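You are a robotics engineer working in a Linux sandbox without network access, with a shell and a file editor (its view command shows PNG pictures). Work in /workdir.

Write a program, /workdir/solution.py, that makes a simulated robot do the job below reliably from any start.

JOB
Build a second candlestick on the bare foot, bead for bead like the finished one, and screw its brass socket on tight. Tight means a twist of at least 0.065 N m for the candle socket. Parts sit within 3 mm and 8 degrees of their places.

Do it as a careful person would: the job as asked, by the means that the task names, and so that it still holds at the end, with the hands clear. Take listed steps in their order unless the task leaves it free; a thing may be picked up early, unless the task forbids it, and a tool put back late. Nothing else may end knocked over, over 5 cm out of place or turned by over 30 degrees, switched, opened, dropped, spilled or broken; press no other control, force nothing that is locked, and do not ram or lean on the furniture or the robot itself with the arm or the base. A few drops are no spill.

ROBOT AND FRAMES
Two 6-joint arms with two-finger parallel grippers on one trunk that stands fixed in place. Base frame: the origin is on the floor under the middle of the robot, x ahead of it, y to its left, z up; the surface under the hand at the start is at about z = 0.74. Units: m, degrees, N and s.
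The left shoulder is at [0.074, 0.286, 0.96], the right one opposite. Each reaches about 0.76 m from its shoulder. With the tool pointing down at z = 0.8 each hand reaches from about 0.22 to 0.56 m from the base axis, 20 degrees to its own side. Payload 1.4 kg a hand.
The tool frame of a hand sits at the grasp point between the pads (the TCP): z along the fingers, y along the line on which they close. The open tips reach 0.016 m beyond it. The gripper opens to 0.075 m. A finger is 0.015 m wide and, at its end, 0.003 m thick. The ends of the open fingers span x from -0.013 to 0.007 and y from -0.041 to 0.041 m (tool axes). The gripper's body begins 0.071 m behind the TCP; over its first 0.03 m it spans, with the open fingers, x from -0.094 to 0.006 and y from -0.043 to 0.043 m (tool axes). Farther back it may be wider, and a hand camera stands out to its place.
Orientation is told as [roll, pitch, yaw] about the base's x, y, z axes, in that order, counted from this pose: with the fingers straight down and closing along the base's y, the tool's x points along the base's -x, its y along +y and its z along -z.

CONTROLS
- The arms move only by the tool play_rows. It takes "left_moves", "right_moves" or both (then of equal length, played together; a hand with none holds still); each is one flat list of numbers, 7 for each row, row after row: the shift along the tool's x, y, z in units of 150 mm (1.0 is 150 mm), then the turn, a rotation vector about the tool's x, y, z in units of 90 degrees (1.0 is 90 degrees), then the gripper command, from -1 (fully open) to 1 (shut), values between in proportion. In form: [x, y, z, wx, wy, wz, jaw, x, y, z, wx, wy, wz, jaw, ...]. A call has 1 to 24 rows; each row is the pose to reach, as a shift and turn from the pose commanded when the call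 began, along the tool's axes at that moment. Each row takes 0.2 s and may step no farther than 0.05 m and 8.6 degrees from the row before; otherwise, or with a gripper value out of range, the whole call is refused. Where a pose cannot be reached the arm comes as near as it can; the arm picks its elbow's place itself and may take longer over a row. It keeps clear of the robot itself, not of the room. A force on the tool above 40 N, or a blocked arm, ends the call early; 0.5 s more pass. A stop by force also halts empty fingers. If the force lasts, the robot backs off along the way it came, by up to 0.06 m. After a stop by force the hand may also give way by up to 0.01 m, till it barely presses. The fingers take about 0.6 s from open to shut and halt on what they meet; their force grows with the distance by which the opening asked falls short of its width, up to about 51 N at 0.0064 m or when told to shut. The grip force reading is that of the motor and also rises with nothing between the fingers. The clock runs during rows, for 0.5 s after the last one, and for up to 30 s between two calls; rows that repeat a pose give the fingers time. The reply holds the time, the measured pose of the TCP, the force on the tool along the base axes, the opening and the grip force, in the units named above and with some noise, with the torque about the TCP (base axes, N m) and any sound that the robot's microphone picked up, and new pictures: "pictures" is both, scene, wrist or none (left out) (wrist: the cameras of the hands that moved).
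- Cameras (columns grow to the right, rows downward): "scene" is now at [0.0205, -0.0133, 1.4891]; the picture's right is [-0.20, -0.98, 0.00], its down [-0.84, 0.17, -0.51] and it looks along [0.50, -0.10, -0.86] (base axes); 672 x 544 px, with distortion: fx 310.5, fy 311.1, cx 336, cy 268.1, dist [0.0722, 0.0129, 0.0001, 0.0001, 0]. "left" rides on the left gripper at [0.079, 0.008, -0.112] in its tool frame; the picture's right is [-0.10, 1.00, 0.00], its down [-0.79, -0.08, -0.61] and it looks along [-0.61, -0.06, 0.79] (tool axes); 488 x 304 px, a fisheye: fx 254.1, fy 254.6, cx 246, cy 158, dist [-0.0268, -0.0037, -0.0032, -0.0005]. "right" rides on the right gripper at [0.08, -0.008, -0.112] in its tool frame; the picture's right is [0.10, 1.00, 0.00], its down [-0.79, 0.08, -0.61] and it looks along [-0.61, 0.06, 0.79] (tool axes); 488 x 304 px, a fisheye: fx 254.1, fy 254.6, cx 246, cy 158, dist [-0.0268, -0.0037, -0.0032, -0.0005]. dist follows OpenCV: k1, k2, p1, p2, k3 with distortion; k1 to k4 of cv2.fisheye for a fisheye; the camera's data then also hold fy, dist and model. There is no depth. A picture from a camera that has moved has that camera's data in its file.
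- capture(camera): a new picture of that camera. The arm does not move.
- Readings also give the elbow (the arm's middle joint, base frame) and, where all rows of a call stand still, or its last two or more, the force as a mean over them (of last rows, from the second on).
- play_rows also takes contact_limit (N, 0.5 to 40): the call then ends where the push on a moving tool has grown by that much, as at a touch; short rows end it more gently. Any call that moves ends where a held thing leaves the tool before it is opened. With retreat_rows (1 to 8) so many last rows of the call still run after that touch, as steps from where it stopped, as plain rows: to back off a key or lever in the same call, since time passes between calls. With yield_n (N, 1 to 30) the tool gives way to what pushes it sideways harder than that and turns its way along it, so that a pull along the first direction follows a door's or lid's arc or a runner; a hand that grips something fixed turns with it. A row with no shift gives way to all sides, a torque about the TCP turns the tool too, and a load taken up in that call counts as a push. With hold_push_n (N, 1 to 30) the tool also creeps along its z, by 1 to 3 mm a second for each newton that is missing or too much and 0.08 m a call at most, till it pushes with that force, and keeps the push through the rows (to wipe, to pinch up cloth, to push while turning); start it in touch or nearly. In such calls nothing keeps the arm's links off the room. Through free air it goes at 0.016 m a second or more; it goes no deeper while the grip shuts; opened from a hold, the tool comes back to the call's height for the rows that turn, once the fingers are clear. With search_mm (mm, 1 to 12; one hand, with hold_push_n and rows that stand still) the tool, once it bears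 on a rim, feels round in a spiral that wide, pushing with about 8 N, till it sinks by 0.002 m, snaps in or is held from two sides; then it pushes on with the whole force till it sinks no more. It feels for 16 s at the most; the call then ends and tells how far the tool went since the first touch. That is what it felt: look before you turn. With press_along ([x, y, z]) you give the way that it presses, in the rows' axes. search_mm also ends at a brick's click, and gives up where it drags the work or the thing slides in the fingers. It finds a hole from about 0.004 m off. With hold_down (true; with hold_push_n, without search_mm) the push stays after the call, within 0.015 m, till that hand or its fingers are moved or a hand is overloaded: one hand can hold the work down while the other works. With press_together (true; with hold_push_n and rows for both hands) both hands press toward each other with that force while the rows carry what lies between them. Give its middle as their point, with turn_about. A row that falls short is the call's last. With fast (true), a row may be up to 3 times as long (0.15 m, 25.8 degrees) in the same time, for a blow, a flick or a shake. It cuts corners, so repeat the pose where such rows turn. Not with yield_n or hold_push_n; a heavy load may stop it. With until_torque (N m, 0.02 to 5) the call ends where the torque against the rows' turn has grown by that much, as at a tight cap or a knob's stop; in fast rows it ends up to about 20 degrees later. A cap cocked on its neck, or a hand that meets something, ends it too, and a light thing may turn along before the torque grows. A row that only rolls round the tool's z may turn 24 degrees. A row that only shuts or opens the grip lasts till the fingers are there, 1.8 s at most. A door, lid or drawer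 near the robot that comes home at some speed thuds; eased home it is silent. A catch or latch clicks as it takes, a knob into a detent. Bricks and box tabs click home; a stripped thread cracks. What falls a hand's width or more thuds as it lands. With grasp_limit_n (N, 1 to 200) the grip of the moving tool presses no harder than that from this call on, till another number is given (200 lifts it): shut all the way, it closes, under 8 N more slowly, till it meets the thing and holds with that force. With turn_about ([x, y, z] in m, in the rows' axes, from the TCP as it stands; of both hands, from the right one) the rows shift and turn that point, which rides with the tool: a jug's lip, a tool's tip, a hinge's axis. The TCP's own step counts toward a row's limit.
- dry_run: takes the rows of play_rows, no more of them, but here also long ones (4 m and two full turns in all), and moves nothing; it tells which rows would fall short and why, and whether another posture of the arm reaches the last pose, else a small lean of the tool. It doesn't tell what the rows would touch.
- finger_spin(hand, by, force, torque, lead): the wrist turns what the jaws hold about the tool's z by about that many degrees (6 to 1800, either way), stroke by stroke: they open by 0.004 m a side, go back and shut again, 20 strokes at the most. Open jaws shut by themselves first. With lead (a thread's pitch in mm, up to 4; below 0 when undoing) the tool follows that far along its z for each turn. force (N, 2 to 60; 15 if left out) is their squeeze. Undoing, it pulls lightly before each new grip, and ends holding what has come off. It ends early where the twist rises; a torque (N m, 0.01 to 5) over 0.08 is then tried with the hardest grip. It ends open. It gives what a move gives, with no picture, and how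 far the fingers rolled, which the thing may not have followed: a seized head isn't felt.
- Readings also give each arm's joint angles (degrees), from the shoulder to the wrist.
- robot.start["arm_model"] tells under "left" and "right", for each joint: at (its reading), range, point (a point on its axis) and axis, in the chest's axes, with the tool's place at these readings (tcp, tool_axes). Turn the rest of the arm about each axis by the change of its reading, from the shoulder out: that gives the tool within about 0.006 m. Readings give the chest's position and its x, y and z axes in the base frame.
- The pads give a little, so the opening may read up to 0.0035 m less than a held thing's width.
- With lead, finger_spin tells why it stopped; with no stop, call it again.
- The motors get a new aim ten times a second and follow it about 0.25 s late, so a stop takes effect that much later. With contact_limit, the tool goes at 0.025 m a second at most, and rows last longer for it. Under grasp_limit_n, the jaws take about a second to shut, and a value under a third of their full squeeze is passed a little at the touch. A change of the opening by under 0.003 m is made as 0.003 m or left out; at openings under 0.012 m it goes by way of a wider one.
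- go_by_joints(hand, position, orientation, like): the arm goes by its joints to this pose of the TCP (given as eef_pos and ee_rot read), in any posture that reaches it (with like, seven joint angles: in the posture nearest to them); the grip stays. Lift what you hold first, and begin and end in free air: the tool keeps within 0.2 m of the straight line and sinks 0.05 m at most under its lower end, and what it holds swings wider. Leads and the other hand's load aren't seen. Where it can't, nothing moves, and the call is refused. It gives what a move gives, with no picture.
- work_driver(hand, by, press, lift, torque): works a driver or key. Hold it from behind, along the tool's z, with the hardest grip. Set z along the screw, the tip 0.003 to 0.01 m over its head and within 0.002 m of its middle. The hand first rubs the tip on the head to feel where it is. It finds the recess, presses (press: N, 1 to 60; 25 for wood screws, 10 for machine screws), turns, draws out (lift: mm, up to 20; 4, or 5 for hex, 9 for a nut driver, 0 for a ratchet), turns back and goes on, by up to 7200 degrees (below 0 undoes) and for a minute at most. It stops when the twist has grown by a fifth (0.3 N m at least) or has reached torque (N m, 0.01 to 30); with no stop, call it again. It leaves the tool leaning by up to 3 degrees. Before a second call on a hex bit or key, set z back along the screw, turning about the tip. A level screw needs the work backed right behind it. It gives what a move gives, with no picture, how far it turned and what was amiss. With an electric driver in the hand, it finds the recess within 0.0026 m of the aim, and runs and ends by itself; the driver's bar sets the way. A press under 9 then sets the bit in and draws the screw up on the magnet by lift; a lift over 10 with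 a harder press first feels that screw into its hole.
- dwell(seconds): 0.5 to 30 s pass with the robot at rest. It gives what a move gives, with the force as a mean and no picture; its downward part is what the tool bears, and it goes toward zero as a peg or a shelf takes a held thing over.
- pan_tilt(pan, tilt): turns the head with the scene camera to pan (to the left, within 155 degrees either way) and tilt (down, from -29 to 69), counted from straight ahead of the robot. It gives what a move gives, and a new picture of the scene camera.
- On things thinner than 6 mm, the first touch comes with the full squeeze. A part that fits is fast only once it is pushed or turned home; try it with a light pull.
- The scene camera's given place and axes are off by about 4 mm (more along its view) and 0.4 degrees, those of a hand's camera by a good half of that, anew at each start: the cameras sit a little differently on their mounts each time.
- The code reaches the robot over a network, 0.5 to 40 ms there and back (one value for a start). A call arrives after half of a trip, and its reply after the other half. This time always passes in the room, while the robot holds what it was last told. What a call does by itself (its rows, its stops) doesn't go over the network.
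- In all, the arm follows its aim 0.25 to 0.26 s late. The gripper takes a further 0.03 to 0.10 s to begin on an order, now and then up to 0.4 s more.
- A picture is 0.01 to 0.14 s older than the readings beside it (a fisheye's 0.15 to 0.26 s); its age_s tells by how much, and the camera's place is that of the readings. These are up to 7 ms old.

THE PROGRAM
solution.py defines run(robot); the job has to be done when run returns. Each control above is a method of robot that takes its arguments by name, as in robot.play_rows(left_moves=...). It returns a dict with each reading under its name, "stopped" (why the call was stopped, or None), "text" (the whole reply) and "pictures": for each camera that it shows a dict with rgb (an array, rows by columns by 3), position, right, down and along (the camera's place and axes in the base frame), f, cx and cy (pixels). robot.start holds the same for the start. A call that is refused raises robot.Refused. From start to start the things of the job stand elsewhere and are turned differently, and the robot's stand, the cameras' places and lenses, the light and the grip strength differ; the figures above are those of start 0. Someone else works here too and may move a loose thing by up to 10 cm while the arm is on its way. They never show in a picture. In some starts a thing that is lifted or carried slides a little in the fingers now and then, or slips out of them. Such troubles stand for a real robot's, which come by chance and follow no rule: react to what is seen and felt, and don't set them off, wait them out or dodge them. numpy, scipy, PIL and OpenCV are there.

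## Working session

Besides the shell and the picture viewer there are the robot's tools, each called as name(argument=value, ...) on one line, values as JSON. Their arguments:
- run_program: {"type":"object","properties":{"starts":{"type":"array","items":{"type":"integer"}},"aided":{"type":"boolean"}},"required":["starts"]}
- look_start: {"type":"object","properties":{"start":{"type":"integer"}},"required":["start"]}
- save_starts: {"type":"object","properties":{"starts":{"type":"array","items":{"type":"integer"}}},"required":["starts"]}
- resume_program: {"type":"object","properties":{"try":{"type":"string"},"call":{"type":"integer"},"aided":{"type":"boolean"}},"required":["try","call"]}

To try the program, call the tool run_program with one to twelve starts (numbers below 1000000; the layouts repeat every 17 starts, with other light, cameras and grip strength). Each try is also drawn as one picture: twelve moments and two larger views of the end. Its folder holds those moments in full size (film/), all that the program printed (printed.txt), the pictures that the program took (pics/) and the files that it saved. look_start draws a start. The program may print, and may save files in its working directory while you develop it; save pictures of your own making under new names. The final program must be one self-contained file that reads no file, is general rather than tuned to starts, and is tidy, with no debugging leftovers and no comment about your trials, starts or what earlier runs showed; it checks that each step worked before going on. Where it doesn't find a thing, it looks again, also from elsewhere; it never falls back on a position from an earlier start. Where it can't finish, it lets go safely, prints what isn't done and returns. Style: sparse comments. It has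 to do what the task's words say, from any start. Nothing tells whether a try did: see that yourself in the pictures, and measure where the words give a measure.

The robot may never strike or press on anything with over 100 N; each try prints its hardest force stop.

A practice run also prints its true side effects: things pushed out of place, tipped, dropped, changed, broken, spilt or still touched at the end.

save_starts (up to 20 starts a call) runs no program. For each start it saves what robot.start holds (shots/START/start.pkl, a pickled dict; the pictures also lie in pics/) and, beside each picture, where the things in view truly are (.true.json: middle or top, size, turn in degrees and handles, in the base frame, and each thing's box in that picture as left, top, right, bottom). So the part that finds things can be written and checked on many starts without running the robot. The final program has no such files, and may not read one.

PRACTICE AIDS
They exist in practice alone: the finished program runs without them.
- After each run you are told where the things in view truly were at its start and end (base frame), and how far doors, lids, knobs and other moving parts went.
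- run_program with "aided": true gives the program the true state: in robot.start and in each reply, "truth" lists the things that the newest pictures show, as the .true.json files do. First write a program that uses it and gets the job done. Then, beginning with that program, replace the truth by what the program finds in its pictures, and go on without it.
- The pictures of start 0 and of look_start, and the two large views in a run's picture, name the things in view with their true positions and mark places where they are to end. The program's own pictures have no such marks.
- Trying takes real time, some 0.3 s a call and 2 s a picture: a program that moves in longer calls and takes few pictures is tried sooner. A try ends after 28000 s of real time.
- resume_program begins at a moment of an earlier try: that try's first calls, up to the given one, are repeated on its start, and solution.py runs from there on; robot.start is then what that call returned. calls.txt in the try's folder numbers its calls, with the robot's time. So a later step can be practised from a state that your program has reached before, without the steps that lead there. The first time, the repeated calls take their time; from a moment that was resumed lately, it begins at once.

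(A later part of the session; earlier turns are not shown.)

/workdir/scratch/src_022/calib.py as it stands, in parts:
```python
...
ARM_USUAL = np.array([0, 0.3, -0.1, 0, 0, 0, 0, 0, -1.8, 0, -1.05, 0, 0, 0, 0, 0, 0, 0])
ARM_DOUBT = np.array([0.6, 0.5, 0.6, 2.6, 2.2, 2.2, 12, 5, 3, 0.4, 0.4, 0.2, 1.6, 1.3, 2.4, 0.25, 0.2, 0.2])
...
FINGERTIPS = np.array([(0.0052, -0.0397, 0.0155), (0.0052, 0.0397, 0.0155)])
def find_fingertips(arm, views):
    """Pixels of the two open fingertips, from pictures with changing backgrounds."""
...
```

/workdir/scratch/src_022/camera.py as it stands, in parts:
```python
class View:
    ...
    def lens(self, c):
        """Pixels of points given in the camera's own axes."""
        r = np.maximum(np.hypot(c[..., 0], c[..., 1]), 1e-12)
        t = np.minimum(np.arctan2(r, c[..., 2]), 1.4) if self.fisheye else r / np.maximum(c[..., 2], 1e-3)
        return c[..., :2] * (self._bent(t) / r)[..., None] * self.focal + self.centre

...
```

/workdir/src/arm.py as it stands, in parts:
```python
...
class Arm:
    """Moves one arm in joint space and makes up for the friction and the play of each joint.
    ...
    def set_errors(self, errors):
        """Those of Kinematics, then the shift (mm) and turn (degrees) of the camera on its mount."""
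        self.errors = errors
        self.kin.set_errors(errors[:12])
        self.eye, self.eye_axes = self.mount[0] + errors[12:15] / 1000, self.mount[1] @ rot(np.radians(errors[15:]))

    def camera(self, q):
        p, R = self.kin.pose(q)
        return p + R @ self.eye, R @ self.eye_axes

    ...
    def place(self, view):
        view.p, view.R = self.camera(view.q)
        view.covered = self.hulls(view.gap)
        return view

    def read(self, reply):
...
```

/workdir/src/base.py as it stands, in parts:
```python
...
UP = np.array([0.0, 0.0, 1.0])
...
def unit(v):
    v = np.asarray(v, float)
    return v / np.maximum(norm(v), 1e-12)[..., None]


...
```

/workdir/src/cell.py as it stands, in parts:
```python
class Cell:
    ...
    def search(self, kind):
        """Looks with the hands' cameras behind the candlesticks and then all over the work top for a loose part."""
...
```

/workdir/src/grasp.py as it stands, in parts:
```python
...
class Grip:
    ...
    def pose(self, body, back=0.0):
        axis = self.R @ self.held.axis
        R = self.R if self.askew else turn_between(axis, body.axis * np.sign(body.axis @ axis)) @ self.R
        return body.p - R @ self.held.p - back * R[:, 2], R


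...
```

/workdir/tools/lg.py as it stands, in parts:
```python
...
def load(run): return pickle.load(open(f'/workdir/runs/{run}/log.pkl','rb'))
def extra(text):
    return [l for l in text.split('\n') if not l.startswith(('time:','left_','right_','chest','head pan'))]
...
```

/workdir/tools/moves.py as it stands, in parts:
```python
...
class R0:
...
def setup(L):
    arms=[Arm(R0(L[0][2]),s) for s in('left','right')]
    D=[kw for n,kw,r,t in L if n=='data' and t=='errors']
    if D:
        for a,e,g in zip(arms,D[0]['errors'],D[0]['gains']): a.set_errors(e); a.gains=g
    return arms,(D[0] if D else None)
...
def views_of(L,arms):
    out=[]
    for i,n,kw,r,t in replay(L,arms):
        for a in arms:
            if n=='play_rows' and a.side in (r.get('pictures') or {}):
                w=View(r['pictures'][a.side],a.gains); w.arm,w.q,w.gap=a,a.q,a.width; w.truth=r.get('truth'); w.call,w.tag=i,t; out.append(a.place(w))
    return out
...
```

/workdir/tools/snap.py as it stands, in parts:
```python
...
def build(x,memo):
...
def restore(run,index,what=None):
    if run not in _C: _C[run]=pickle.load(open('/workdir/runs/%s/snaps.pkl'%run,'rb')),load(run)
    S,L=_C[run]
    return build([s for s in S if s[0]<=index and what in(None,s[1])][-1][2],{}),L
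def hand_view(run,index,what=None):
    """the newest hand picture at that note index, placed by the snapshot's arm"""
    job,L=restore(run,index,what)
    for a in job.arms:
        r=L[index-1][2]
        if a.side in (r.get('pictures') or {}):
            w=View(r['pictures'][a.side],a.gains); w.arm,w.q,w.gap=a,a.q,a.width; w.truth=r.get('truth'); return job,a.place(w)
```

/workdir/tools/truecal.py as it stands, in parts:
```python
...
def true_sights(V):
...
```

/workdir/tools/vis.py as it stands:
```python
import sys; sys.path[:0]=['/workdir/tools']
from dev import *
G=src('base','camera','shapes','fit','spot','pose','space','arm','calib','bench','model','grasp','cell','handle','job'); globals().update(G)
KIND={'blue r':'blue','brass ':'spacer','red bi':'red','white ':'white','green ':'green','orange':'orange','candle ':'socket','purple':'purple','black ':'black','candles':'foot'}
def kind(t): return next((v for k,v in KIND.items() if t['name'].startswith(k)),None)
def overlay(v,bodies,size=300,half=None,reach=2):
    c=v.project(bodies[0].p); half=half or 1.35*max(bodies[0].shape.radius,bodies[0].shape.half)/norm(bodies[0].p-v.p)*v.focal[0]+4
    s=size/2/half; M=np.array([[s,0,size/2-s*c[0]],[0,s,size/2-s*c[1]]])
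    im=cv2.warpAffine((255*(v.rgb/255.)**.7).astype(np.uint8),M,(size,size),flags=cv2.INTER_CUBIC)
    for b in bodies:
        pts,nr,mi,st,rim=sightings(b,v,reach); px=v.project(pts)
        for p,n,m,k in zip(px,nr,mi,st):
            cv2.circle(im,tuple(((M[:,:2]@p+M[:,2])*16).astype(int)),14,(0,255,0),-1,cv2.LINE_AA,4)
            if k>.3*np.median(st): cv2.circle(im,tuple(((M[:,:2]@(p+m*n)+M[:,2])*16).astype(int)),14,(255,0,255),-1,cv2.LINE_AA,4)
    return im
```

```bash
cd /workdir && cat > scratch/v2.py <<'EOF'
import sys; sys.path.insert(0,'/workdir/tools')
from snap import *
run=sys.argv[1]; ims=[]
for i in sys.argv[2:]:
    job,view=hand_view(run,int(i),'held'); arm=view.arm
    own=copy.copy(view); own.p,own.R=arm.eye,arm.eye_axes
    p,R=arm.kin.pose(arm.q)
    print(arm.held.p*1000,[(R.T@(np.array(t['centre'])-p)*1000).round(1) for t in view.truth if kind(t)==arm.held.kind])
    ims.append(overlay(own,[arm.held],400,half=75))
cv2.imwrite('/tmp/v.png',np.hstack(ims)[...,::-1])
EOF
python3 scratch/v2.py 029_start304 410 413 421; grep -h "] held" runs/02[5-9]*/notes.txt | python3 -c "
import sys,re,numpy as np
S=np.array([max(map(float,re.search(r'\[(\d\.\d+), (\d\.\d+)\]',l).groups())) for l in sys.stdin]); print(len(S),np.histogram(S,[0,.2,.3,.4,.5,.6,.7,1])[0])"; grep "] held" runs/02[5-9]*/notes.txt | grep -E "\[0\.[0-4][0-9]?, 0\.[0-4][0-9]?\]" | cut -c6-150
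```

```text
[ 1.47  -0.141  8.102] [array([-2.4, -4.5, 11.4])]
[-1.778 -0.187  0.026] [array([-15. ,  -4.8,  13. ])]
[-1.778 -0.187  0.026] [array([-13.7,  -4.7,  11.6])]
1618 [  1   3  26  65 213 424 886]
025_start0/notes.txt:[198 465s] held [ 1.7 -0.2 12.2] -0.1899 0.0006 [0.49, 0.46] 0.0312 vs [-1.5 -1.1  0.1] t4
025_start4/notes.txt:[158 384s] held [-0.4  0.1  7. ] 8.922 -0.0087 [0.49, 0.49] 0.0288 vs [-2.6  3.6  0.8] t1
025_start4/notes.txt:[208 509s] held [ 2.1  0.2 14.6] -20.9741 0.01 [0.49, 0.49] 0.0308 vs [-4.5  4.   1.6] t34
025_start4/notes.txt:[211 518s] held [ 2.1  0.2 14.6] -20.9741 0.01 [0.47, 0.43] 0.0308 vs [-0.3  2.6 -0.3] t3
025_start4/notes.txt:[213 522s] held [ 2.1  0.2 14.6] -20.9741 0.01 [0.46, 0.44] 0.0308 vs [-0.3  2.5 -0.3] t2
025_start4/notes.txt:[215 525s] held [ 2.1  0.2 14.6] -20.9741 0.01 [0.41, 0.45] 0.0308 vs [-0.3  2.7 -1.2] t4
025_start6/notes.txt:[99 237s] held [-0.3  0.3  8.1] 0.1373 0.0081 [0.41, 0.48] 0.0323 vs [-1.8 -2.1  0.3] t0
025_start6/notes.txt:[215 504s] held [ 1.8  0.1 10.7] -0.0499 0.0027 [0.13, 0.17] 0.0307 vs [-0.8 -1.7  2. ] t34
025_start7/notes.txt:[141 332s] held [ 0.1  0.2 18.6] -32.4075 -0.0017 [0.25, 0.35] 0.0248 vs [-2.8 -2.3 -5.1] t5
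025_start7/notes.txt:[143 336s] held [ 0.1  0.2 18.6] -32.4075 -0.0017 [0.47, 0.47] 0.0248 vs [-3.2 -3.4 -4.5] t7
026_start11/notes.txt:[115 269s] held [0.4 0.2 7. ] -0.9266 -0.0009 [0.41, 0.47] 0.0324 vs [-1.9 -3.7  0.8] t1
026_start14/notes.txt:[217 531s] held [ 3.2  0.1 15.5] -19.6715 -0.0071 [0.37, 0.36] 0.0307 vs [-2.   0.   0.9] t3
026_start14/notes.txt:[219 535s] held [ 3.2  0.1 15.5] -19.6715 -0.0071 [0.37, 0.38] 0.0307 vs [-1.6  0.3  0.9] t3
026_start14/notes.txt:[221 538s] held [ 3.5  0.3 16. ] -19.8896 0.0014 [0.29, 0.3] 0.0307 vs [-2.2 -0.   0.7] t5
026_start15/notes.txt:[306 699s] held [ 1.2 -0.5  9.2] 20.3662 -0.1126 [0.22, 0.49] 0.021 vs [2.6 5.1 4. ] t1
026_start16/notes.txt:[102 232s] held [-0.5 -0.   3.8] -0.4799 -0.0056 [0.49, 0.47] 0.0324 vs [-4.2 -0.9  1.7] t4
026_start9/notes.txt:[502 970s] held [1.1 0.2 7.6] 20.3741 0.0 [0.48, 0.25] 0.0206 vs [-1.3  3.   0.3] t1
026_start9/notes.txt:[679 1300s] held [-0.5  0.2  8.4] 18.7536 0.0047 [0.44, 0.45] 0.0209 vs [-3.4  2.6  1.7] t8
026_start9/notes.txt:[687 1309s] held [ 0.6  0.2 10.6] 16.939 0.0026 [0.43, 0.45] 0.0206 vs [-0.5  1.6  1.5] t2
026_start9/notes.txt:[697 1331s] held [-0.1  0.1  8.9] 10.2634 -0.0953 [0.13, 0.32] 0.0206 vs [-0.8  2.5  0.8] t73
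026_start9/notes.txt:[701 1335s] held [-0.1  0.1  8.9] 10.2634 -0.0953 [0.32, 0.32] 0.0206 vs [-2.   3.5  1.4] t72
026_start9/notes.txt:[705 1339s] held [-0.1  0.1  8.9] 10.2634 -0.0953 [0.33, 0.41] 0.0206 vs [-0.9  2.5  1. ] t71
026_start9/notes.txt:[709 1343s] held [0.3 0.1 9.3] 9.632 -0.0999 [0.3, 0.31] 0.0206 vs [-1.2  3.2  1. ] t74
026_start9/notes.txt:[715 1355s] held [-0. -0.  9.] 9.9102 -0.0975 [0.37, 0.37] 0.0206 vs [-1.1  2.2  1. ] t89
026_start9/notes.txt:[721 1374s] held [ 1.  -0.   9.4] 10.4255 -0.0924 [0.34, 0.34] 0.0206 vs [-3.1 -0.   3.6] t68
026_start9/notes.txt:[723 1379s] held [ 1.  -0.   9.4] 10.4255 -0.0924 [0.34, 0.36] 0.0206 vs [-2.9  1.8  2.3] t71
026_start9/notes.txt:[810 1554s] held [-0.9  0.1  8.2] -50.7511 -0.0006 [0.48, 0.49] 0.0209 vs [-1.1  1.5 -0.4] t91
027_start15/notes.txt:[282 651s] held [-1.6 -0.3  7.8] 21.3208 0.0049 [0.48, 0.46] 0.0204 vs [4.2 4.5 2.9] t0
027_start15/notes.txt:[284 657s] held [-1.6 -0.3  7.8] 21.3208 0.0049 [0.48, 0.42] 0.0204 vs [-3.7  3.2 -1.2] t2
027_start15/notes.txt:[288 662s] held [-1.6 -0.3  7.8] 21.3208 0.0049 [0.47, 0.47] 0.0204 vs [-2.9  2.5 -1.1] t1
027_start2/notes.txt:[104 255s] held [ 4.2 -0.2  7.1] 20.6103 0.0023 [0.39, 0.42] 0.0322 vs [-3.4  1.5  0.6] t1
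027_start2/notes.txt:[224 540s] held [ 3.   0.  12.1] 41.061 -0.0044 [0.44, 0.48] 0.0307 vs [-0.6  4.4  0.1] t0
027_start3/notes.txt:[134 328s] held [1.  0.2 8.4] -40.5585 -0.0888 [0.3, 0.47] 0.0322 vs [-2.9  2.6  0.6] t9
027_start3/notes.txt:[192 472s] held [ 2.1 -0.  11.3] 59.7661 0.0169 [0.36, 0.31] 0.025 vs [-4.   6.7  1. ] t13
027_start3/notes.txt:[450 1122s] held [1.6 0.1 8.5] -29.9445 0.0018 [0.25, 0.33] 0.0247 vs [-0.6  2.5  0.4] t90
027_start5/notes.txt:[185 436s] held [1.1 0.1 6.7] 40.0818 0.005 [0.45, 0.45] 0.0292 vs [-2.6  4.  -0.8] t0
027_start5/notes.txt:[239 562s] held [ 1.3  0.1 10.9] -0.521 -0.0001 [0.13, 0.21] 0.031 vs [-0.9  3.   0.6] t40
027_start5/notes.txt:[246 578s] held [ 2.5  0.2 11.6] -0.9847 0.0012 [0.47, 0.48] 0.0308 vs [ 0.5  2.  -0.7] t3
027_start5/notes.txt:[349 802s] held [ 1.9 -0.2  6.5] 30.442 -0.0015 [0.4, 0.32] 0.0245 vs [-3.1  2.6 -0.6] t0
027_start9/notes.txt:[254 616s] held [-0.2 -0.1 11.5] -0.2559 0.0014 [0.46, 0.48] 0.031 vs [-1.1  2.  -0.4] t1
028_start203/notes.txt:[132 311s] held [ 0.3 -0.1 12.2] 79.7959 -0.013 [0.43, 0.42] 0.0251 vs [-0.3 -1.9  1. ] t54
028_start203/notes.txt:[155 368s] held [ 0.5  0.  13.3] -40.1491 0.0221 [0.22, 0.39] 0.0248 vs [-1.8 -0.8  1.1] t35
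028_start215/notes.txt:[109 262s] held [1.6 0.  6.8] -21.2377 0.0093 [0.44, 0.44] 0.0322 vs [-3.3  1.  -0.2] t1
028_start215/notes.txt:[111 268s] held [1.6 0.  6.8] -21.2377 0.0093 [0.41, 0.44] 0.0322 vs [-1.6 -1.4 -0.9] t1
028_start215/notes.txt:[113 272s] held [1.6 0.  6.8] -21.2377 0.0093 [0.4, 0.47] 0.0322 vs [-1.  -1.3 -1.5] t1
028_start215/notes.txt:[117 276s] held [1.6 0.  6.8] -21.2377 0.0093 [0.4, 0.44] 0.0322 vs [-1.3 -1.2 -1.1] t1
028_start215/notes.txt:[121 280s] held [1.6 0.  6.8] -21.2377 0.0093 [0.41, 0.44] 0.0322 vs [-0.6 -1.6 -0.8] t1
028_start215/notes.txt:[123 284s] held [1.6 0.  6.8] -21.2377 0.0093 [0.38, 0.45] 0.0322 vs [-0.5 -2.  -1.2] t2
029_start301/notes.txt:[101 243s] held [ 0.9 -0.   2.4] 1.4666 0.0139 [0.43, 0.49] 0.0325 vs [-2.7 -3.3  0.3] t0
029_start301/notes.txt:[230 532s] held [1.3 0.1 5.6] -25.6227 -0.9958 [0.44, 0.47] 0.0282 vs [-1.6 -2.9 -0.5] t94
029_start301/notes.txt:[251 586s] held [ 1.8 -0.4  6.8] -38.8151 -0.0346 [0.47, 0.46] 0.0206 vs [-1.2 -2.8  0.1] t14
029_start303/notes.txt:[112 259s] held [2.  0.1 6.4] 40.3799 0.0007 [0.46, 0.49] 0.0322 vs [-2.8 -1.7 -0.7] t1
029_start303/notes.txt:[136 323s] held [-0.2 -0.   4.5] -1.1484 -0.0004 [0.43, 0.43] 0.0322 vs [-1.9 -0.7  1.2] t1
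029_start303/notes.txt:[222 536s] held [ 1.2 -0.2 15.1] -20.7118 -0.002 [0.38, 0.49] 0.0311 vs [-2.1 -0.8  0.9] t0
029_start303/notes.txt:[225 548s] held [ 1.2 -0.2 15.1] -20.7118 -0.002 [0.38, 0.34] 0.0311 vs [-1.  -1.1  1.1] t1
029_start303/notes.txt:[227 552s] held [ 1.2 -0.2 15.1] -20.7118 -0.002 [0.38, 0.33] 0.0311 vs [-1.1 -0.8  1.5] t1
029_start303/notes.txt:[231 556s] held [ 1.2 -0.2 15.1] -20.7118 -0.002 [0.4, 0.37] 0.0311 vs [-0.1  0.9  1.2] t2
029_start303/notes.txt:[233 558s] held [ 1.2 -0.2 15.1] -20.7118 -0.002 [0.36, 0.27] 0.0311 vs [-0.7 -0.3  1.9] t1
029_start303/notes.txt:[235 562s] held [ 1.2 -0.2 15.1] -20.7118 -0.002 [0.3, 0.36] 0.0311 vs [-0.8 -0.6  1.3] t4
029_start304/notes.txt:[114 272s] held [-0.3 -0.1  5.6] 0.4285 -0.0057 [0.46, 0.43] 0.0324 vs [-7.9  2.6  3.1] t179
029_start304/notes.txt:[116 276s] held [-0.3 -0.1  5.6] 0.4285 -0.0057 [0.43, 0.43] 0.0324 vs [-6.4  2.6  1.4] t179
029_start304/notes.txt:[119 279s] held [-0.3 -0.1  5.6] 0.4285 -0.0057 [0.42, 0.42] 0.0324 vs [-6.9  3.7  1.4] t179
029_start304/notes.txt:[121 282s] held [-0.3 -0.1  5.6] 0.4285 -0.0057 [0.48, 0.48] 0.0324 vs [-5.5  3.1  0.8] t178
029_start304/notes.txt:[242 574s] held [ 0.2 -0.2 12.2] -0.0681 -0.0038 [0.42, 0.41] 0.0311 vs [-5.4  2.4  1.3] t1
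029_start304/notes.txt:[267 631s] held [ 0.1 -0.2  9.5] 19.1605 -0.0009 [0.41, 0.48] 0.0207 vs [1.1 3.9 5.1] t2
029_start304/notes.txt:[269 637s] held [ 0.1 -0.2  9.5] 19.1605 -0.0009 [0.46, 0.49] 0.0207 vs [-6.8  2.7  0.8] t1
029_start304/notes.txt:[271 641s] held [ 0.1 -0.2  9.5] 19.1605 -0.0009 [0.36, 0.38] 0.0207 vs [-5.9  2.7 -0.4] t1
029_start304/notes.txt:[275 645s] held [ 0.1 -0.2  9.5] 19.1605 -0.0009 [0.4, 0.42] 0.0207 vs [-5.   1.7  0.9] t0
029_start304/notes.txt:[278 648s] held [ 0.1 -0.2  9.5] 19.1605 -0.0009 [0.45, 0.47] 0.0207 vs [-5.7  4.2  1.3] t0
029_start304/notes.txt:[280 651s] held [ 0.1 -0.2  9.5] 19.1605 -0.0009 [0.47, 0.44] 0.0207 vs [-5.2  3.7 -0.2] t3
029_start304/notes.txt:[410 933s] held [ 1.5 -0.1  8.1] 20.1716 -0.0007 [0.18, 0.22] 0.0244 vs [-6.4  0.3  1.9] t2
029_start304/notes.txt:[413 940s] held [-1.8 -0.2  0. ] 23.7478 -0.0453 [0.12, 0.38] 0.0244 vs [-17.5   0.1   7.7] t0
029_start304/notes.txt:[415 944s] held [-1.8 -0.2  0. ] 23.7478 -0.0453 [0.35, 0.19] 0.0244 vs [-16.6   1.    6.5] t3
029_start304/notes.txt:[419 948s] held [-1.8 -0.2  0. ] 23.7478 -0.0453 [0.36, 0.33] 0.0244 vs [-16.5   1.1   6.1] t4
029_start304/notes.txt:[421 951s] held [-1.8 -0.2  0. ] 23.7478 -0.0453 [0.4, 0.43] 0.0244 vs [-16.1   0.8   6.2] t2
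029_start307/notes.txt:[299 689s] held [-3.1  0.  12. ] 7.005 -0.0132 [0.27, 0.46] 0.0248 vs [ 0.8 -2.1 -1.1] t16
029_start308/notes.txt:[112 265s] held [ 2.4 -0.1  7.9] 20.3834 0.0011 [0.28, 0.31] 0.0323 vs [-3.1  3.4 -0.1] t0
029_start308/notes.txt:[117 276s] held [ 2.4 -0.1  7.9] 20.3834 0.0011 [0.49, 0.47] 0.0323 vs [-0.6  3.2  0.2] t2
029_start308/notes.txt:[123 284s] held [ 2.4 -0.1  7.9] 20.3834 0.0011 [0.48, 0.48] 0.0323 vs [-0.5  2.7 -0. ] t3
029_start308/notes.txt:[290 678s] held [ 0.7  0.2 11.4] -0.5795 -0.0007 [0.47, 0.49] 0.0307 vs [-0.5  3.2  0. ] t3
029_start309/notes.txt:[130 317s] held [ 2.  -0.1  6.7] -52.9612 0.0127 [0.35, 0.41] 0.0322 vs [-2.7  1.3  0.2] t96
029_start309/notes.txt:[154 377s] held [ 3.  -0.5  6.7] -39.3322 -0.0102 [0.43, 0.43] 0.0322 vs [-1.5  1.4 -0.4] t90
029_start309/notes.txt:[157 385s] held [ 3.4 -0.1  7. ] -38.7627 -0.0235 [0.44, 0.49] 0.0322 vs [-2.1  1.9  0.6] t21
029_start309/notes.txt:[214 528s] held [ 3.9  0.  12.7] 60.4429 -0.0066 [0.34, 0.23] 0.0248 vs [-0.7  1.9  1.2] t32
029_start309/notes.txt:[239 592s] held [-0.  -0.  11.8] 4.6284 -0.0185 [0.47, 0.46] 0.0248 vs [-2.1  3.   1.7] t5
029_start309/notes.txt:[348 842s] held [ 0.7 -0.  10.2] 0.1396 -0.0034 [0.42, 0.43] 0.0311 vs [-1.   2.6  1. ] t3
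029_start310/notes.txt:[136 330s] held [ 0.9  0.1 13.2] -11.7686 0.0022 [0.47, 0.43] 0.0251 vs [-1.5  1.9 -1.7] t2
029_start310/notes.txt:[138 334s] held [ 0.2  0.2 12.8] -11.7961 0.0006 [0.38, 0.39] 0.0249 vs [-0.9  2.1 -2.6] t9
029_start310/notes.txt:[218 529s] held [ 3.2  0.1 12.7] -19.542 -0.0051 [0.44, 0.42] 0.0308 vs [-6.6  3.1  1. ] t33
029_start310/notes.txt:[221 538s] held [ 3.2  0.1 12.7] -19.542 -0.0051 [0.4, 0.41] 0.0308 vs [-2.1  1.2  1.1] t6
029_start310/notes.txt:[223 541s] held [ 3.2  0.1 12.7] -19.542 -0.0051 [0.34, 0.36] 0.0308 vs [-2.6  1.   0.5] t6
029_start310/notes.txt:[225 545s] held [ 3.2  0.1 12.7] -19.542 -0.0051 [0.32, 0.33] 0.0308 vs [-2.8  1.3  1. ] t8
029_start311/notes.txt:[111 260s] held [2.2 0.  8.5] 1.3757 -0.0257 [0.45, 0.47] 0.0322 vs [-1.4  3.3 -0.6] t14
029_start311/notes.txt:[246 584s] held [ 3.7  0.1 11.4] 0.165 0.0016 [0.19, 0.22] 0.0312 vs [-1.4  3.6 -0.1] t40
029_start311/notes.txt:[379 882s] held [ 3.  -0.   7.8] 30.433 0.0028 [0.47, 0.47] 0.0246 vs [-4.   4.9 -0.7] t0
```

View /tmp/v.png

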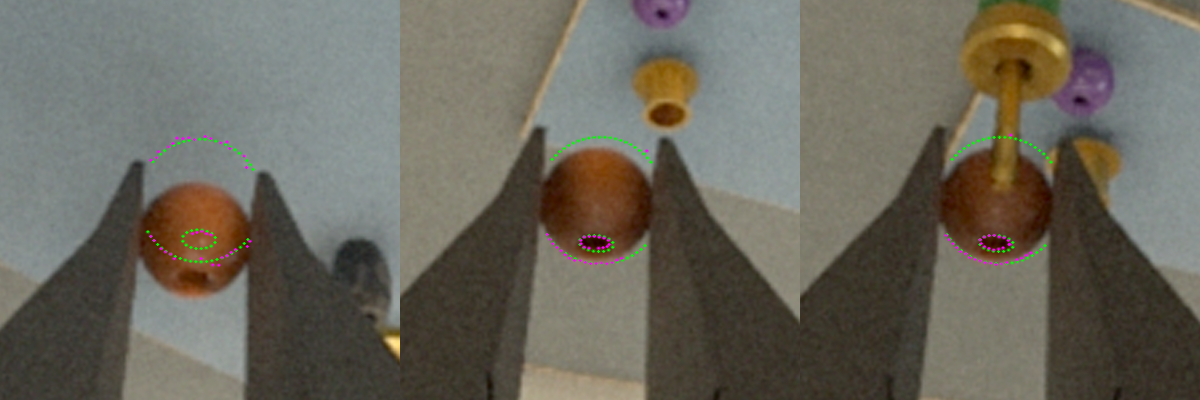

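```bash
cd /workdir && tail -8 tools/truecal.py; cat tools/moves.py | head -40; grep calibration runs/029*/notes.txt | cut -c6-90; time python3 tools/truecal.py 029_start304 027_start15
```

```text
    Q=probe(arm); out=[]
    for err in (e,true): arm.set_errors(err); out.append(arm.kin.pose(Q)+(arm.eye.copy(),))
    arm.set_errors(e); d=(out[0][0]-out[1][0])*1000; t=np.degrees(rotvec(out[0][1]@out[1][1].transpose(0,2,1)))
    return 'z %+.1f±%.1f xy %s ±%.1f tilt %.1f'%(d[:,2].mean(),d[:,2].std(),d[:,:2].mean(0).round(1),norm(d[:,:2].std(0)),norm(t[:,:2]).mean())
if __name__=='__main__':
    for run in sys.argv[1:]:
        res,L,arms=truecal(run)
        for a,(e,n,px) in zip(arms,res): print(run,a.side[0],n,'%.2fpx'%px,compare(a,a.errors,e),'eye',(a.errors-e)[12:15].round(1))
# when things moved in an aided run, and how near the arms' modelled surface came meanwhile
import sys,glob; sys.path.insert(0,'/workdir/tools')
from vis import *
class R0:
    def __init__(s,st): s.start=st
def setup(L):
    arms=[Arm(R0(L[0][2]),s) for s in('left','right')]
    D=[kw for n,kw,r,t in L if n=='data' and t=='errors']
    if D:
        for a,e,g in zip(arms,D[0]['errors'],D[0]['gains']): a.set_errors(e); a.gains=g
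    return arms,(D[0] if D else None)
def moves(run):
    L=load(run); arms,_=setup(L); last={}; path=[]
    for i,(n,kw,r,tg) in enumerate(L):
        if 'left_eef_pos' in r:
            for a in arms:
                q0=a.q; a.read(r); qs=[a.q]
                if a.side+'_moves' in kw:
                    rows=np.array(kw[a.side+'_moves']).reshape(-1,7); p0,R=a.plain.pose(q0)
                    qs+=[a.plain.solve(p0+R@w[:3]*.15,R@rot(w[3:6]*math.pi/2))[0] for w in rows]
                    path.append((i,a.side,*arm_balls(a.kin,np.array(qs),a.width)))
        T=r.get('truth') or []
        sp=[t for t in T if 'spacer' in t['name']]
        for t in T:
            k=t['name']; c=np.array(t['centre'])
            if 'spacer' in k:
                old=[x for x in last if 'spacer' in x]
                if len(old)<2 and all(norm(last[x][1]-c)>.003 for x in old): k+=str(len(old))
                else:
                    k=min(old,key=lambda x:norm(last[x][1]-c))
                    if norm(last[k][1]-c)>.003 and len(sp)==2:
                        o=np.array([s for s in sp if s is not t][0]['centre']); k=max(old,key=lambda x:norm(last[x][1]-o))
            if k in last and norm(last[k][1]-c)>.0025:
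                j,c0,t0=last[k]; near=min([((norm(ce-c0)-ra).min(),ii,s) for ii,s,ce,ra in path if ii>j] or [(9,0,'')])
                print(run,k[:14],'calls %d-%d'%(j,i),c0,'t%d'%t0,'->',c,'t%d'%t['tilt'],'nearest %.0f mm at %d %s'%(near[0]*1000,near[1],near[2]))
            last[k]=(i,c,t['tilt'])
def replay(L,arms):
    """steps the arms through a log; yields (index, name, kw, reply, tag)"""
    for a in arms: a.aim=None; a.read(L[0][2]); a.aim=a.motor.copy()
    for i,(n,kw,r,t) in enumerate(L):
029_start300/notes.txt:[47 105s] calibration 0.6318 [46, 52]
029_start301/notes.txt:[49 112s] calibration 0.5414 [41, 41]
029_start302/notes.txt:[48 109s] calibration 0.5166 [39, 44]
029_start303/notes.txt:[47 108s] calibration 0.5888 [50, 50]
029_start304/notes.txt:[46 105s] calibration 0.6924 [37, 40]
029_start305/notes.txt:[46 105s] calibration 0.6498 [44, 51]
029_start306/notes.txt:[51 120s] calibration 0.4458 [42, 47]
029_start307/notes.txt:[47 115s] calibration 0.4968 [42, 35]
029_start308/notes.txt:[47 118s] calibration 0.5758 [43, 39]
029_start309/notes.txt:[45 98s] calibration 0.512 [27, 37]
029_start310/notes.txt:[47 109s] calibration 0.5475 [50, 38]
029_start311/notes.txt:[49 114s] calibration 0.5423 [35, 43]
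029_start304 l 125 0.24px z +0.2±0.2 xy [-3.7  4.5] ±0.3 tilt 0.2 eye [ 0.6 -0.  -0.4]
029_start304 r 151 0.35px z +0.7±1.0 xy [-3.  4.] ±0.3 tilt 0.2 eye [-0.7 -0.8  0.5]
027_start15 l 88 0.25px z +0.1±0.3 xy [-3.  4.] ±0.3 tilt 0.1 eye [ 0.8 -0.3 -0.5]
027_start15 r 126 0.45px z +1.4±1.1 xy [-2.9  3.7] ±0.6 tilt 0.4 eye [-0.6 -0.6  0.6]
real	0m32.469s
user	0m32.379s
sys	0m0.280s
```

```bash
cd /workdir && cat > scratch/hv.py <<'EOF'
import sys,glob,os,re; sys.path.insert(0,'/workdir/tools')
from snap import *
rows=[]
for r in sorted(glob.glob('/workdir/runs/02[5-9]*')):
    S=pickle.load(open(r+'/snaps.pkl','rb')); N=open(r+'/notes.txt').read()
    H={int(i):np.array([float(x) for x in v.split()]) for i,v in re.findall(r'\[(\d+) \d+s\] hover \[(.*?)\]',N)}
    for i,w,s in S:
        if w=='hover':
            job=build(s,{}); a=[a for a in job.arms if not a.parked][0]; p,R=a.kin.pose(a.q)
            out=unit((p-a.kin.base)*[1,1,0]); rows.append((r[14:],i,a.side[0],a.q.round(),H[i]@out,H[i]@np.cross(UP,out)))
pickle.dump(rows,open('/tmp/hv.pkl','wb'))
for x in sorted(rows,key=lambda x:x[3][2])[:28]: print(*x[:4],'%.1f %.1f'%x[4:])
print()
for x in rows:
    if x[0] in('029_start304',): print(*x[:4],'%.1f %.1f'%x[4:])
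EOF
python3 scratch/hv.py; python3 -c "
import sys; sys.path.insert(0,'/workdir/tools')
from snap import *
for r in ('026_start15','027_start15','029_start304','029_start300'):
    job,L=restore(r,100); print(r,job.arms[1].errors.round(1), job.arms[1].kin.limits[2])"
```

```text
025_start7 226 r [  66.   71.   34.   77.   99. -102.] -0.8 -0.0
025_start0 309 r [ 5. 69. 35. 75. 80.  1.] -1.2 -0.1
025_start3 419 r [58. 73. 35. 74. 66. 50.] 1.0 0.6
027_start15 306 l [  20.   70.   35.   78.   92. -113.] 3.6 -0.1
029_start307 285 r [ 39.  70.  35.  78.  89. 114.] 2.2 0.6
027_start1 268 r [ 39.  69.  36.  77.  89. 114.] 2.7 0.2
025_start6 244 l [ 36.  68.  37.  75.  90. 113.] 1.0 -0.0
026_start10 100 l [  67.   67.   37.   76.   90. -105.] -0.4 1.9
026_start14 202 l [  67.   71.   37.   67.  108. -109.] 1.6 -0.2
025_start8 308 r [ 26.  66.  38.  77.  90. 106.] 0.7 0.3
025_start0 156 l [ 64.  67.  40.  73.  90. 104.] 0.2 0.5
029_start303 218 l [  68.   69.   40.   64.  109. -109.] 0.2 -0.3
026_start9 333 l [ 42.  66.  41.  75.  91. -95.] -0.3 -1.0
027_start2 297 r [40. 66. 41. 76. 88. 61.] 0.1 0.6
025_start8 98 r [ 59.  66.  42.  70.  88. -56.] -1.0 -0.6
026_start14 173 l [ 49.  65.  42.  74.  90. -46.] -0.4 0.4
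027_start1 214 r [ 53.  66.  42.  75.  89. -38.] 1.2 0.1
027_start1 328 r [22. 64. 42. 76. 90. 26.] 0.2 0.2
027_start15 394 r [20. 64. 42. 70. 88. -0.] 6.5 0.1
027_start15 407 r [21. 64. 42. 70. 88. -9.] 5.5 0.3
027_start3 389 l [44. 66. 42. 76. 88. 48.] -0.3 0.7
027_start8 65 l [21. 55. 42. 68. 87. -1.] 1.7 0.4
027_start9 214 l [ 43.  66.  42.  74.  91. -94.] 0.4 0.1
029_start307 363 r [22. 64. 42. 76. 89. 26.] -0.3 0.3
029_start310 95 r [22. 65. 42. 72. 93. 78.] 1.3 1.3
029_start311 272 r [30. 65. 42. 74. 92. 85.] -0.0 -0.1
025_start0 245 l [ 49.  65.  43.  73.  91. -57.] -0.1 0.1
027_start1 158 r [ 67.  66.  43.  73.  89. -38.] -0.4 0.2

029_start304 63 l [21. 41. 74. 28. 88.  0.] -1.4 0.3
029_start304 89 l [  5.  30. 109.  45.  87.  -0.] 1.0 -0.8
029_start304 108 r [50. 38. 94. 43. 87. -9.] 0.4 -0.7
029_start304 140 r [ 63.  57.  63.  38. 120.  46.] -1.0 -1.1
029_start304 174 r [44. 54. 65. 54. 91. 38.] 0.7 -0.9
029_start304 211 l [ 15.  46.  80.  59.  88. -17.] 0.7 -0.8
029_start304 231 r [53. 49. 75. 51. 88.  0.] -0.7 -1.9
029_start304 261 r [17. 58. 58. 39. 87.  0.] 1.3 0.1
029_start304 297 r [42. 60. 69. -5. 89.  1.] 2.5 -1.2
029_start304 329 r [39. 45. 82. 47. 88. 27.] 0.5 1.0
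029_start304 360 r [40. 65. 44. 46. 88.  1.] 6.2 -0.6
029_start304 382 r [40. 65. 45. 46. 88.  1.] 5.0 -0.3
029_start304 405 r [40. 64. 46. 45. 88.  0.] 5.1 -0.4
026_start15 [ 0.3  0.1 -0.   5.8  1.2  0.  21.1  5.3 -7.2 -0.1 -1.2  0.   0.9 -0.3  1.4  0.1  0.1  0.3] [  2. 175.]
027_start15 [ 0.3  0.  -0.2  6.1  1.1 -0.  20.6  5.7 -8.1 -0.2 -1.3  0.   0.9 -0.4  1.8  0.1  0.2  0.4] [  2. 175.]
029_start304 [ 0.3  0.1 -0.3  6.2  1.2 -0.1 20.5  6.2 -8.3 -0.2 -1.4  0.  -1.9 -0.1 -1.4  0.2  0.1  0.2] [  2. 175.]
029_start300 [ 0.2  0.3  0.4 -2.6  1.   1.4 -9.  -1.2  1.9  0.1 -0.9  0.   1.1  1.7  0.6 -0.3 -0.1 -0.3] [  2. 175.]
```

```bash
cd /workdir && sed -n 40,70p tools/moves.py; cat > scratch/c9.py <<'EOF'
import sys,os; sys.path.insert(0,'/workdir/tools')
from truecal import *
def sights(run):
    path='/workdir/scratch/ts_%s.pkl'%run
    if not os.path.exists(path):
        L=load(run); arms,D=setup(L); V=views_of(L,arms); out={}
        for a in arms:
            own=[v for v in V if v.arm is a]; tips=find_fingertips(a,own[:9]); S=true_sights([a.place(v) for v in own])
            out[a.side]=dict(q=np.array([s[0].q for s in S]),P=np.array([s[1] for s in S]),W=np.array([s[2] for s in S]),tips=tips,errors=a.errors,i=np.array([own.index(s[0]) for s in S]))
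        st={k:v for k,v in L[0][2].items()}
        pickle.dump((out,st),open(path,'wb'))
    return pickle.load(open(path,'rb'))
if __name__=='__main__':
    for r in sys.argv[1:]: sights(r)
EOF
(python3 scratch/c9.py 029_start304 026_start15 029_start300 029_start307 &  python3 scratch/c9.py 027_start15 027_start1 029_start310 029_start308; wait)
```

```text
    for i,(n,kw,r,t) in enumerate(L):
        if 'left_eef_pos' in r:
            for a in arms:
                if n=='go_by_joints' and kw['hand']==a.side: a.aim=np.delete(kw['like'],2)
                if a.side+'_moves' in kw:
                    p0,R=a.plain.pose(a.aim); w=np.array(kw[a.side+'_moves'][-7:]); a.aim=a.plain.solve(p0+R@w[:3]*.15,R@rot(w[3:6]*math.pi/2))[0]
                a.read(r)
        yield i,n,kw,r,t
def views_of(L,arms):
    out=[]
    for i,n,kw,r,t in replay(L,arms):
        for a in arms:
            if n=='play_rows' and a.side in (r.get('pictures') or {}):
                w=View(r['pictures'][a.side],a.gains); w.arm,w.q,w.gap=a,a.q,a.width; w.truth=r.get('truth'); w.call,w.tag=i,t; out.append(a.place(w))
    return out
if __name__=='__main__':
    for pat in sys.argv[1:]:
        for d in sorted(glob.glob('/workdir/runs/'+pat)): moves(d.split('/')[-1])
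```

```bash
cd /workdir && cat > scratch/c10.py <<'EOF'
import sys,os; sys.path[:0]=['/workdir/tools','/workdir/scratch']
from c9 import *
from moves import R0
def fitrun(run,side,extra=None,show=False):
    out,st=sights(run); D=out[side]; a=Arm(R0(st),side); q,P,W=D['q'],D['P'],D['W']
    n=0 if extra is None else extra(q,a,None)
    k0=(a.kin.upper,a.kin.fore,a.kin.wrist,a.kin.offset)
    def f(x):
        a.set_errors(ARM_USUAL+x[:18]*ARM_DOUBT); a.kin.upper,a.kin.fore,a.kin.wrist,a.kin.offset=k0
        qq=q if extra is None else extra(q,a,x[18:])
        p,R=a.camera(qq)
        return np.concatenate([(unit(((P-p)[:,None]@R)[:,0])-W)[:,:2].ravel()/.002,(a.lens.lens((FINGERTIPS-a.eye)@a.eye_axes)-D['tips']).ravel()/.2,x[:18],x[18:]*.1])
    r=least_squares(f,np.append((D['errors']-ARM_USUAL)/ARM_DOUBT,np.zeros(n)),loss='soft_l1',f_scale=3); res=f(r.x)[:2*len(q)].reshape(-1,2)*.002*254
    if show:
        for i in np.unique(D['i']):
            m=D['i']==i
            if np.abs(res[m].mean(0)).max()>show: print(i,q[m][0].round(),m.sum(),res[m].mean(0).round(1))
    return np.sqrt((res**2).mean()),np.median(np.abs(res)),r.x[18:],a.errors
def lengths(q,a,x):
    if x is None: return 4
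    a.kin.upper+=x[0]/1e3; a.kin.fore+=x[1]/1e3; a.kin.wrist+=x[2]/1e3; a.kin.offset+=x[3]/1e3; return q
def harm(j,k):
    def g(q,a,x):
        if x is None: return 2
        q=q.copy(); t=np.radians(q[:,k]); q[:,j]+=x[0]*np.sin(t)+x[1]*np.cos(t); return q
    return g
if __name__=='__main__':
  for run in ('029_start304','027_start15'):
    print(run,fitrun(run,'right',show=1.5)[:2])
    for name,g in [('len',lengths)]+[('h%d%d'%(j,k),harm(j,k)) for j,k in ((1,1),(2,2),(3,3),(3,2),(3,1),(1,2),(2,1))]:
        r=fitrun(run,'right',g); print(name,'%.2f %.2f'%r[:2],r[2].round(1))
EOF
python3 scratch/c10.py
```

```text
20 [ 60.  59.  58.  38. 119.  42.] 4 [ 0.7 -1.7]
42 [ 18.  54.  66.  34. 114.  50.] 1 [-1.9  0.5]
44 [17. 64. 45. 46. 88.  0.] 1 [ 1.3 -4.1]
51 [42. 60. 69. -5. 89.  1.] 2 [0.4 1.8]
54 [ 37.  31. 114.   2.  93.   9.] 1 [0.8 1.8]
62 [40. 65. 44. 46. 88.  1.] 1 [ 0.6 -4.3]
63 [40. 65. 45. 46. 88.  1.] 1 [-0.  -3.7]
64 [40. 64. 46. 45. 88.  0.] 1 [ 0.5 -3.4]
029_start304 (np.float64(0.7819933442997802), np.float64(0.37782805614787895))
len 0.67 0.37 [-1.  -5.  -0.6  3.7]
h11 0.69 0.32 [ 0.  -0.8]
h22 0.60 0.32 [-0.7  0.3]
h33 0.74 0.37 [0.9 0.9]
h32 0.64 0.32 [-1.   0.4]
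h31 0.72 0.35 [-0.  -0.8]
h12 0.58 0.30 [-0.8  0.3]
h21 0.70 0.35 [-0.  -0.7]
8 [ 15.  -1. 146.  -0.  88.  22.] 2 [-0.4 -1.5]
10 [36. 62. 35. 34. 88.  1.] 1 [ 2.8 -5.6]
11 [ 11. -23. 146.  10.  88.  -1.] 1 [ 0.1 -2.2]
15 [50. 40. 90. 45. 88.  0.] 3 [-0.5  1.5]
23 [ 57.  62.  49.  46. 107.  31.] 3 [ 1.  -1.5]
42 [-18. -17. 134.  45.  60. -66.] 1 [-0.2 -1.6]
44 [ 19.  57.  59.  39. 109.  44.] 1 [-2.1  0.7]
45 [17. 57. 57. 39. 89. -0.] 1 [ 1.2 -2.2]
60 [  47.   61.   50.   63.   88. -105.] 2 [1.7 0.5]
61 [  47.   62.   50.   62.   88. -105.] 1 [1.9 0. ]
67 [ 22.  38.  93.  26. 109.  47.] 1 [-1.9  0.9]
68 [20. 64. 42. 70. 88. -0.] 1 [ 0.9 -6.5]
70 [21. 64. 42. 70. 88. -9.] 1 [ 1.3 -5.7]
71 [21. 65. 38. 71. 88. -9.] 1 [ 2.4 -7.4]
76 [-29. -13. 130.  61.  56. -96.] 1 [ 0.2 -2.3]
027_start15 (np.float64(1.1338786157429215), np.float64(0.4612828976738501))
len 1.05 0.40 [-2.5 -3.6 -1.4  3.6]
h11 1.06 0.41 [-0. -1.]
h22 0.92 0.43 [-0.9  0.3]
h33 1.12 0.46 [-0.2 -0. ]
h32 0.86 0.42 [-1.3  0.4]
h31 0.96 0.42 [-0.1 -1.4]
h12 0.97 0.45 [-1.   0.1]
h21 0.99 0.42 [-0.  -1.1]
```

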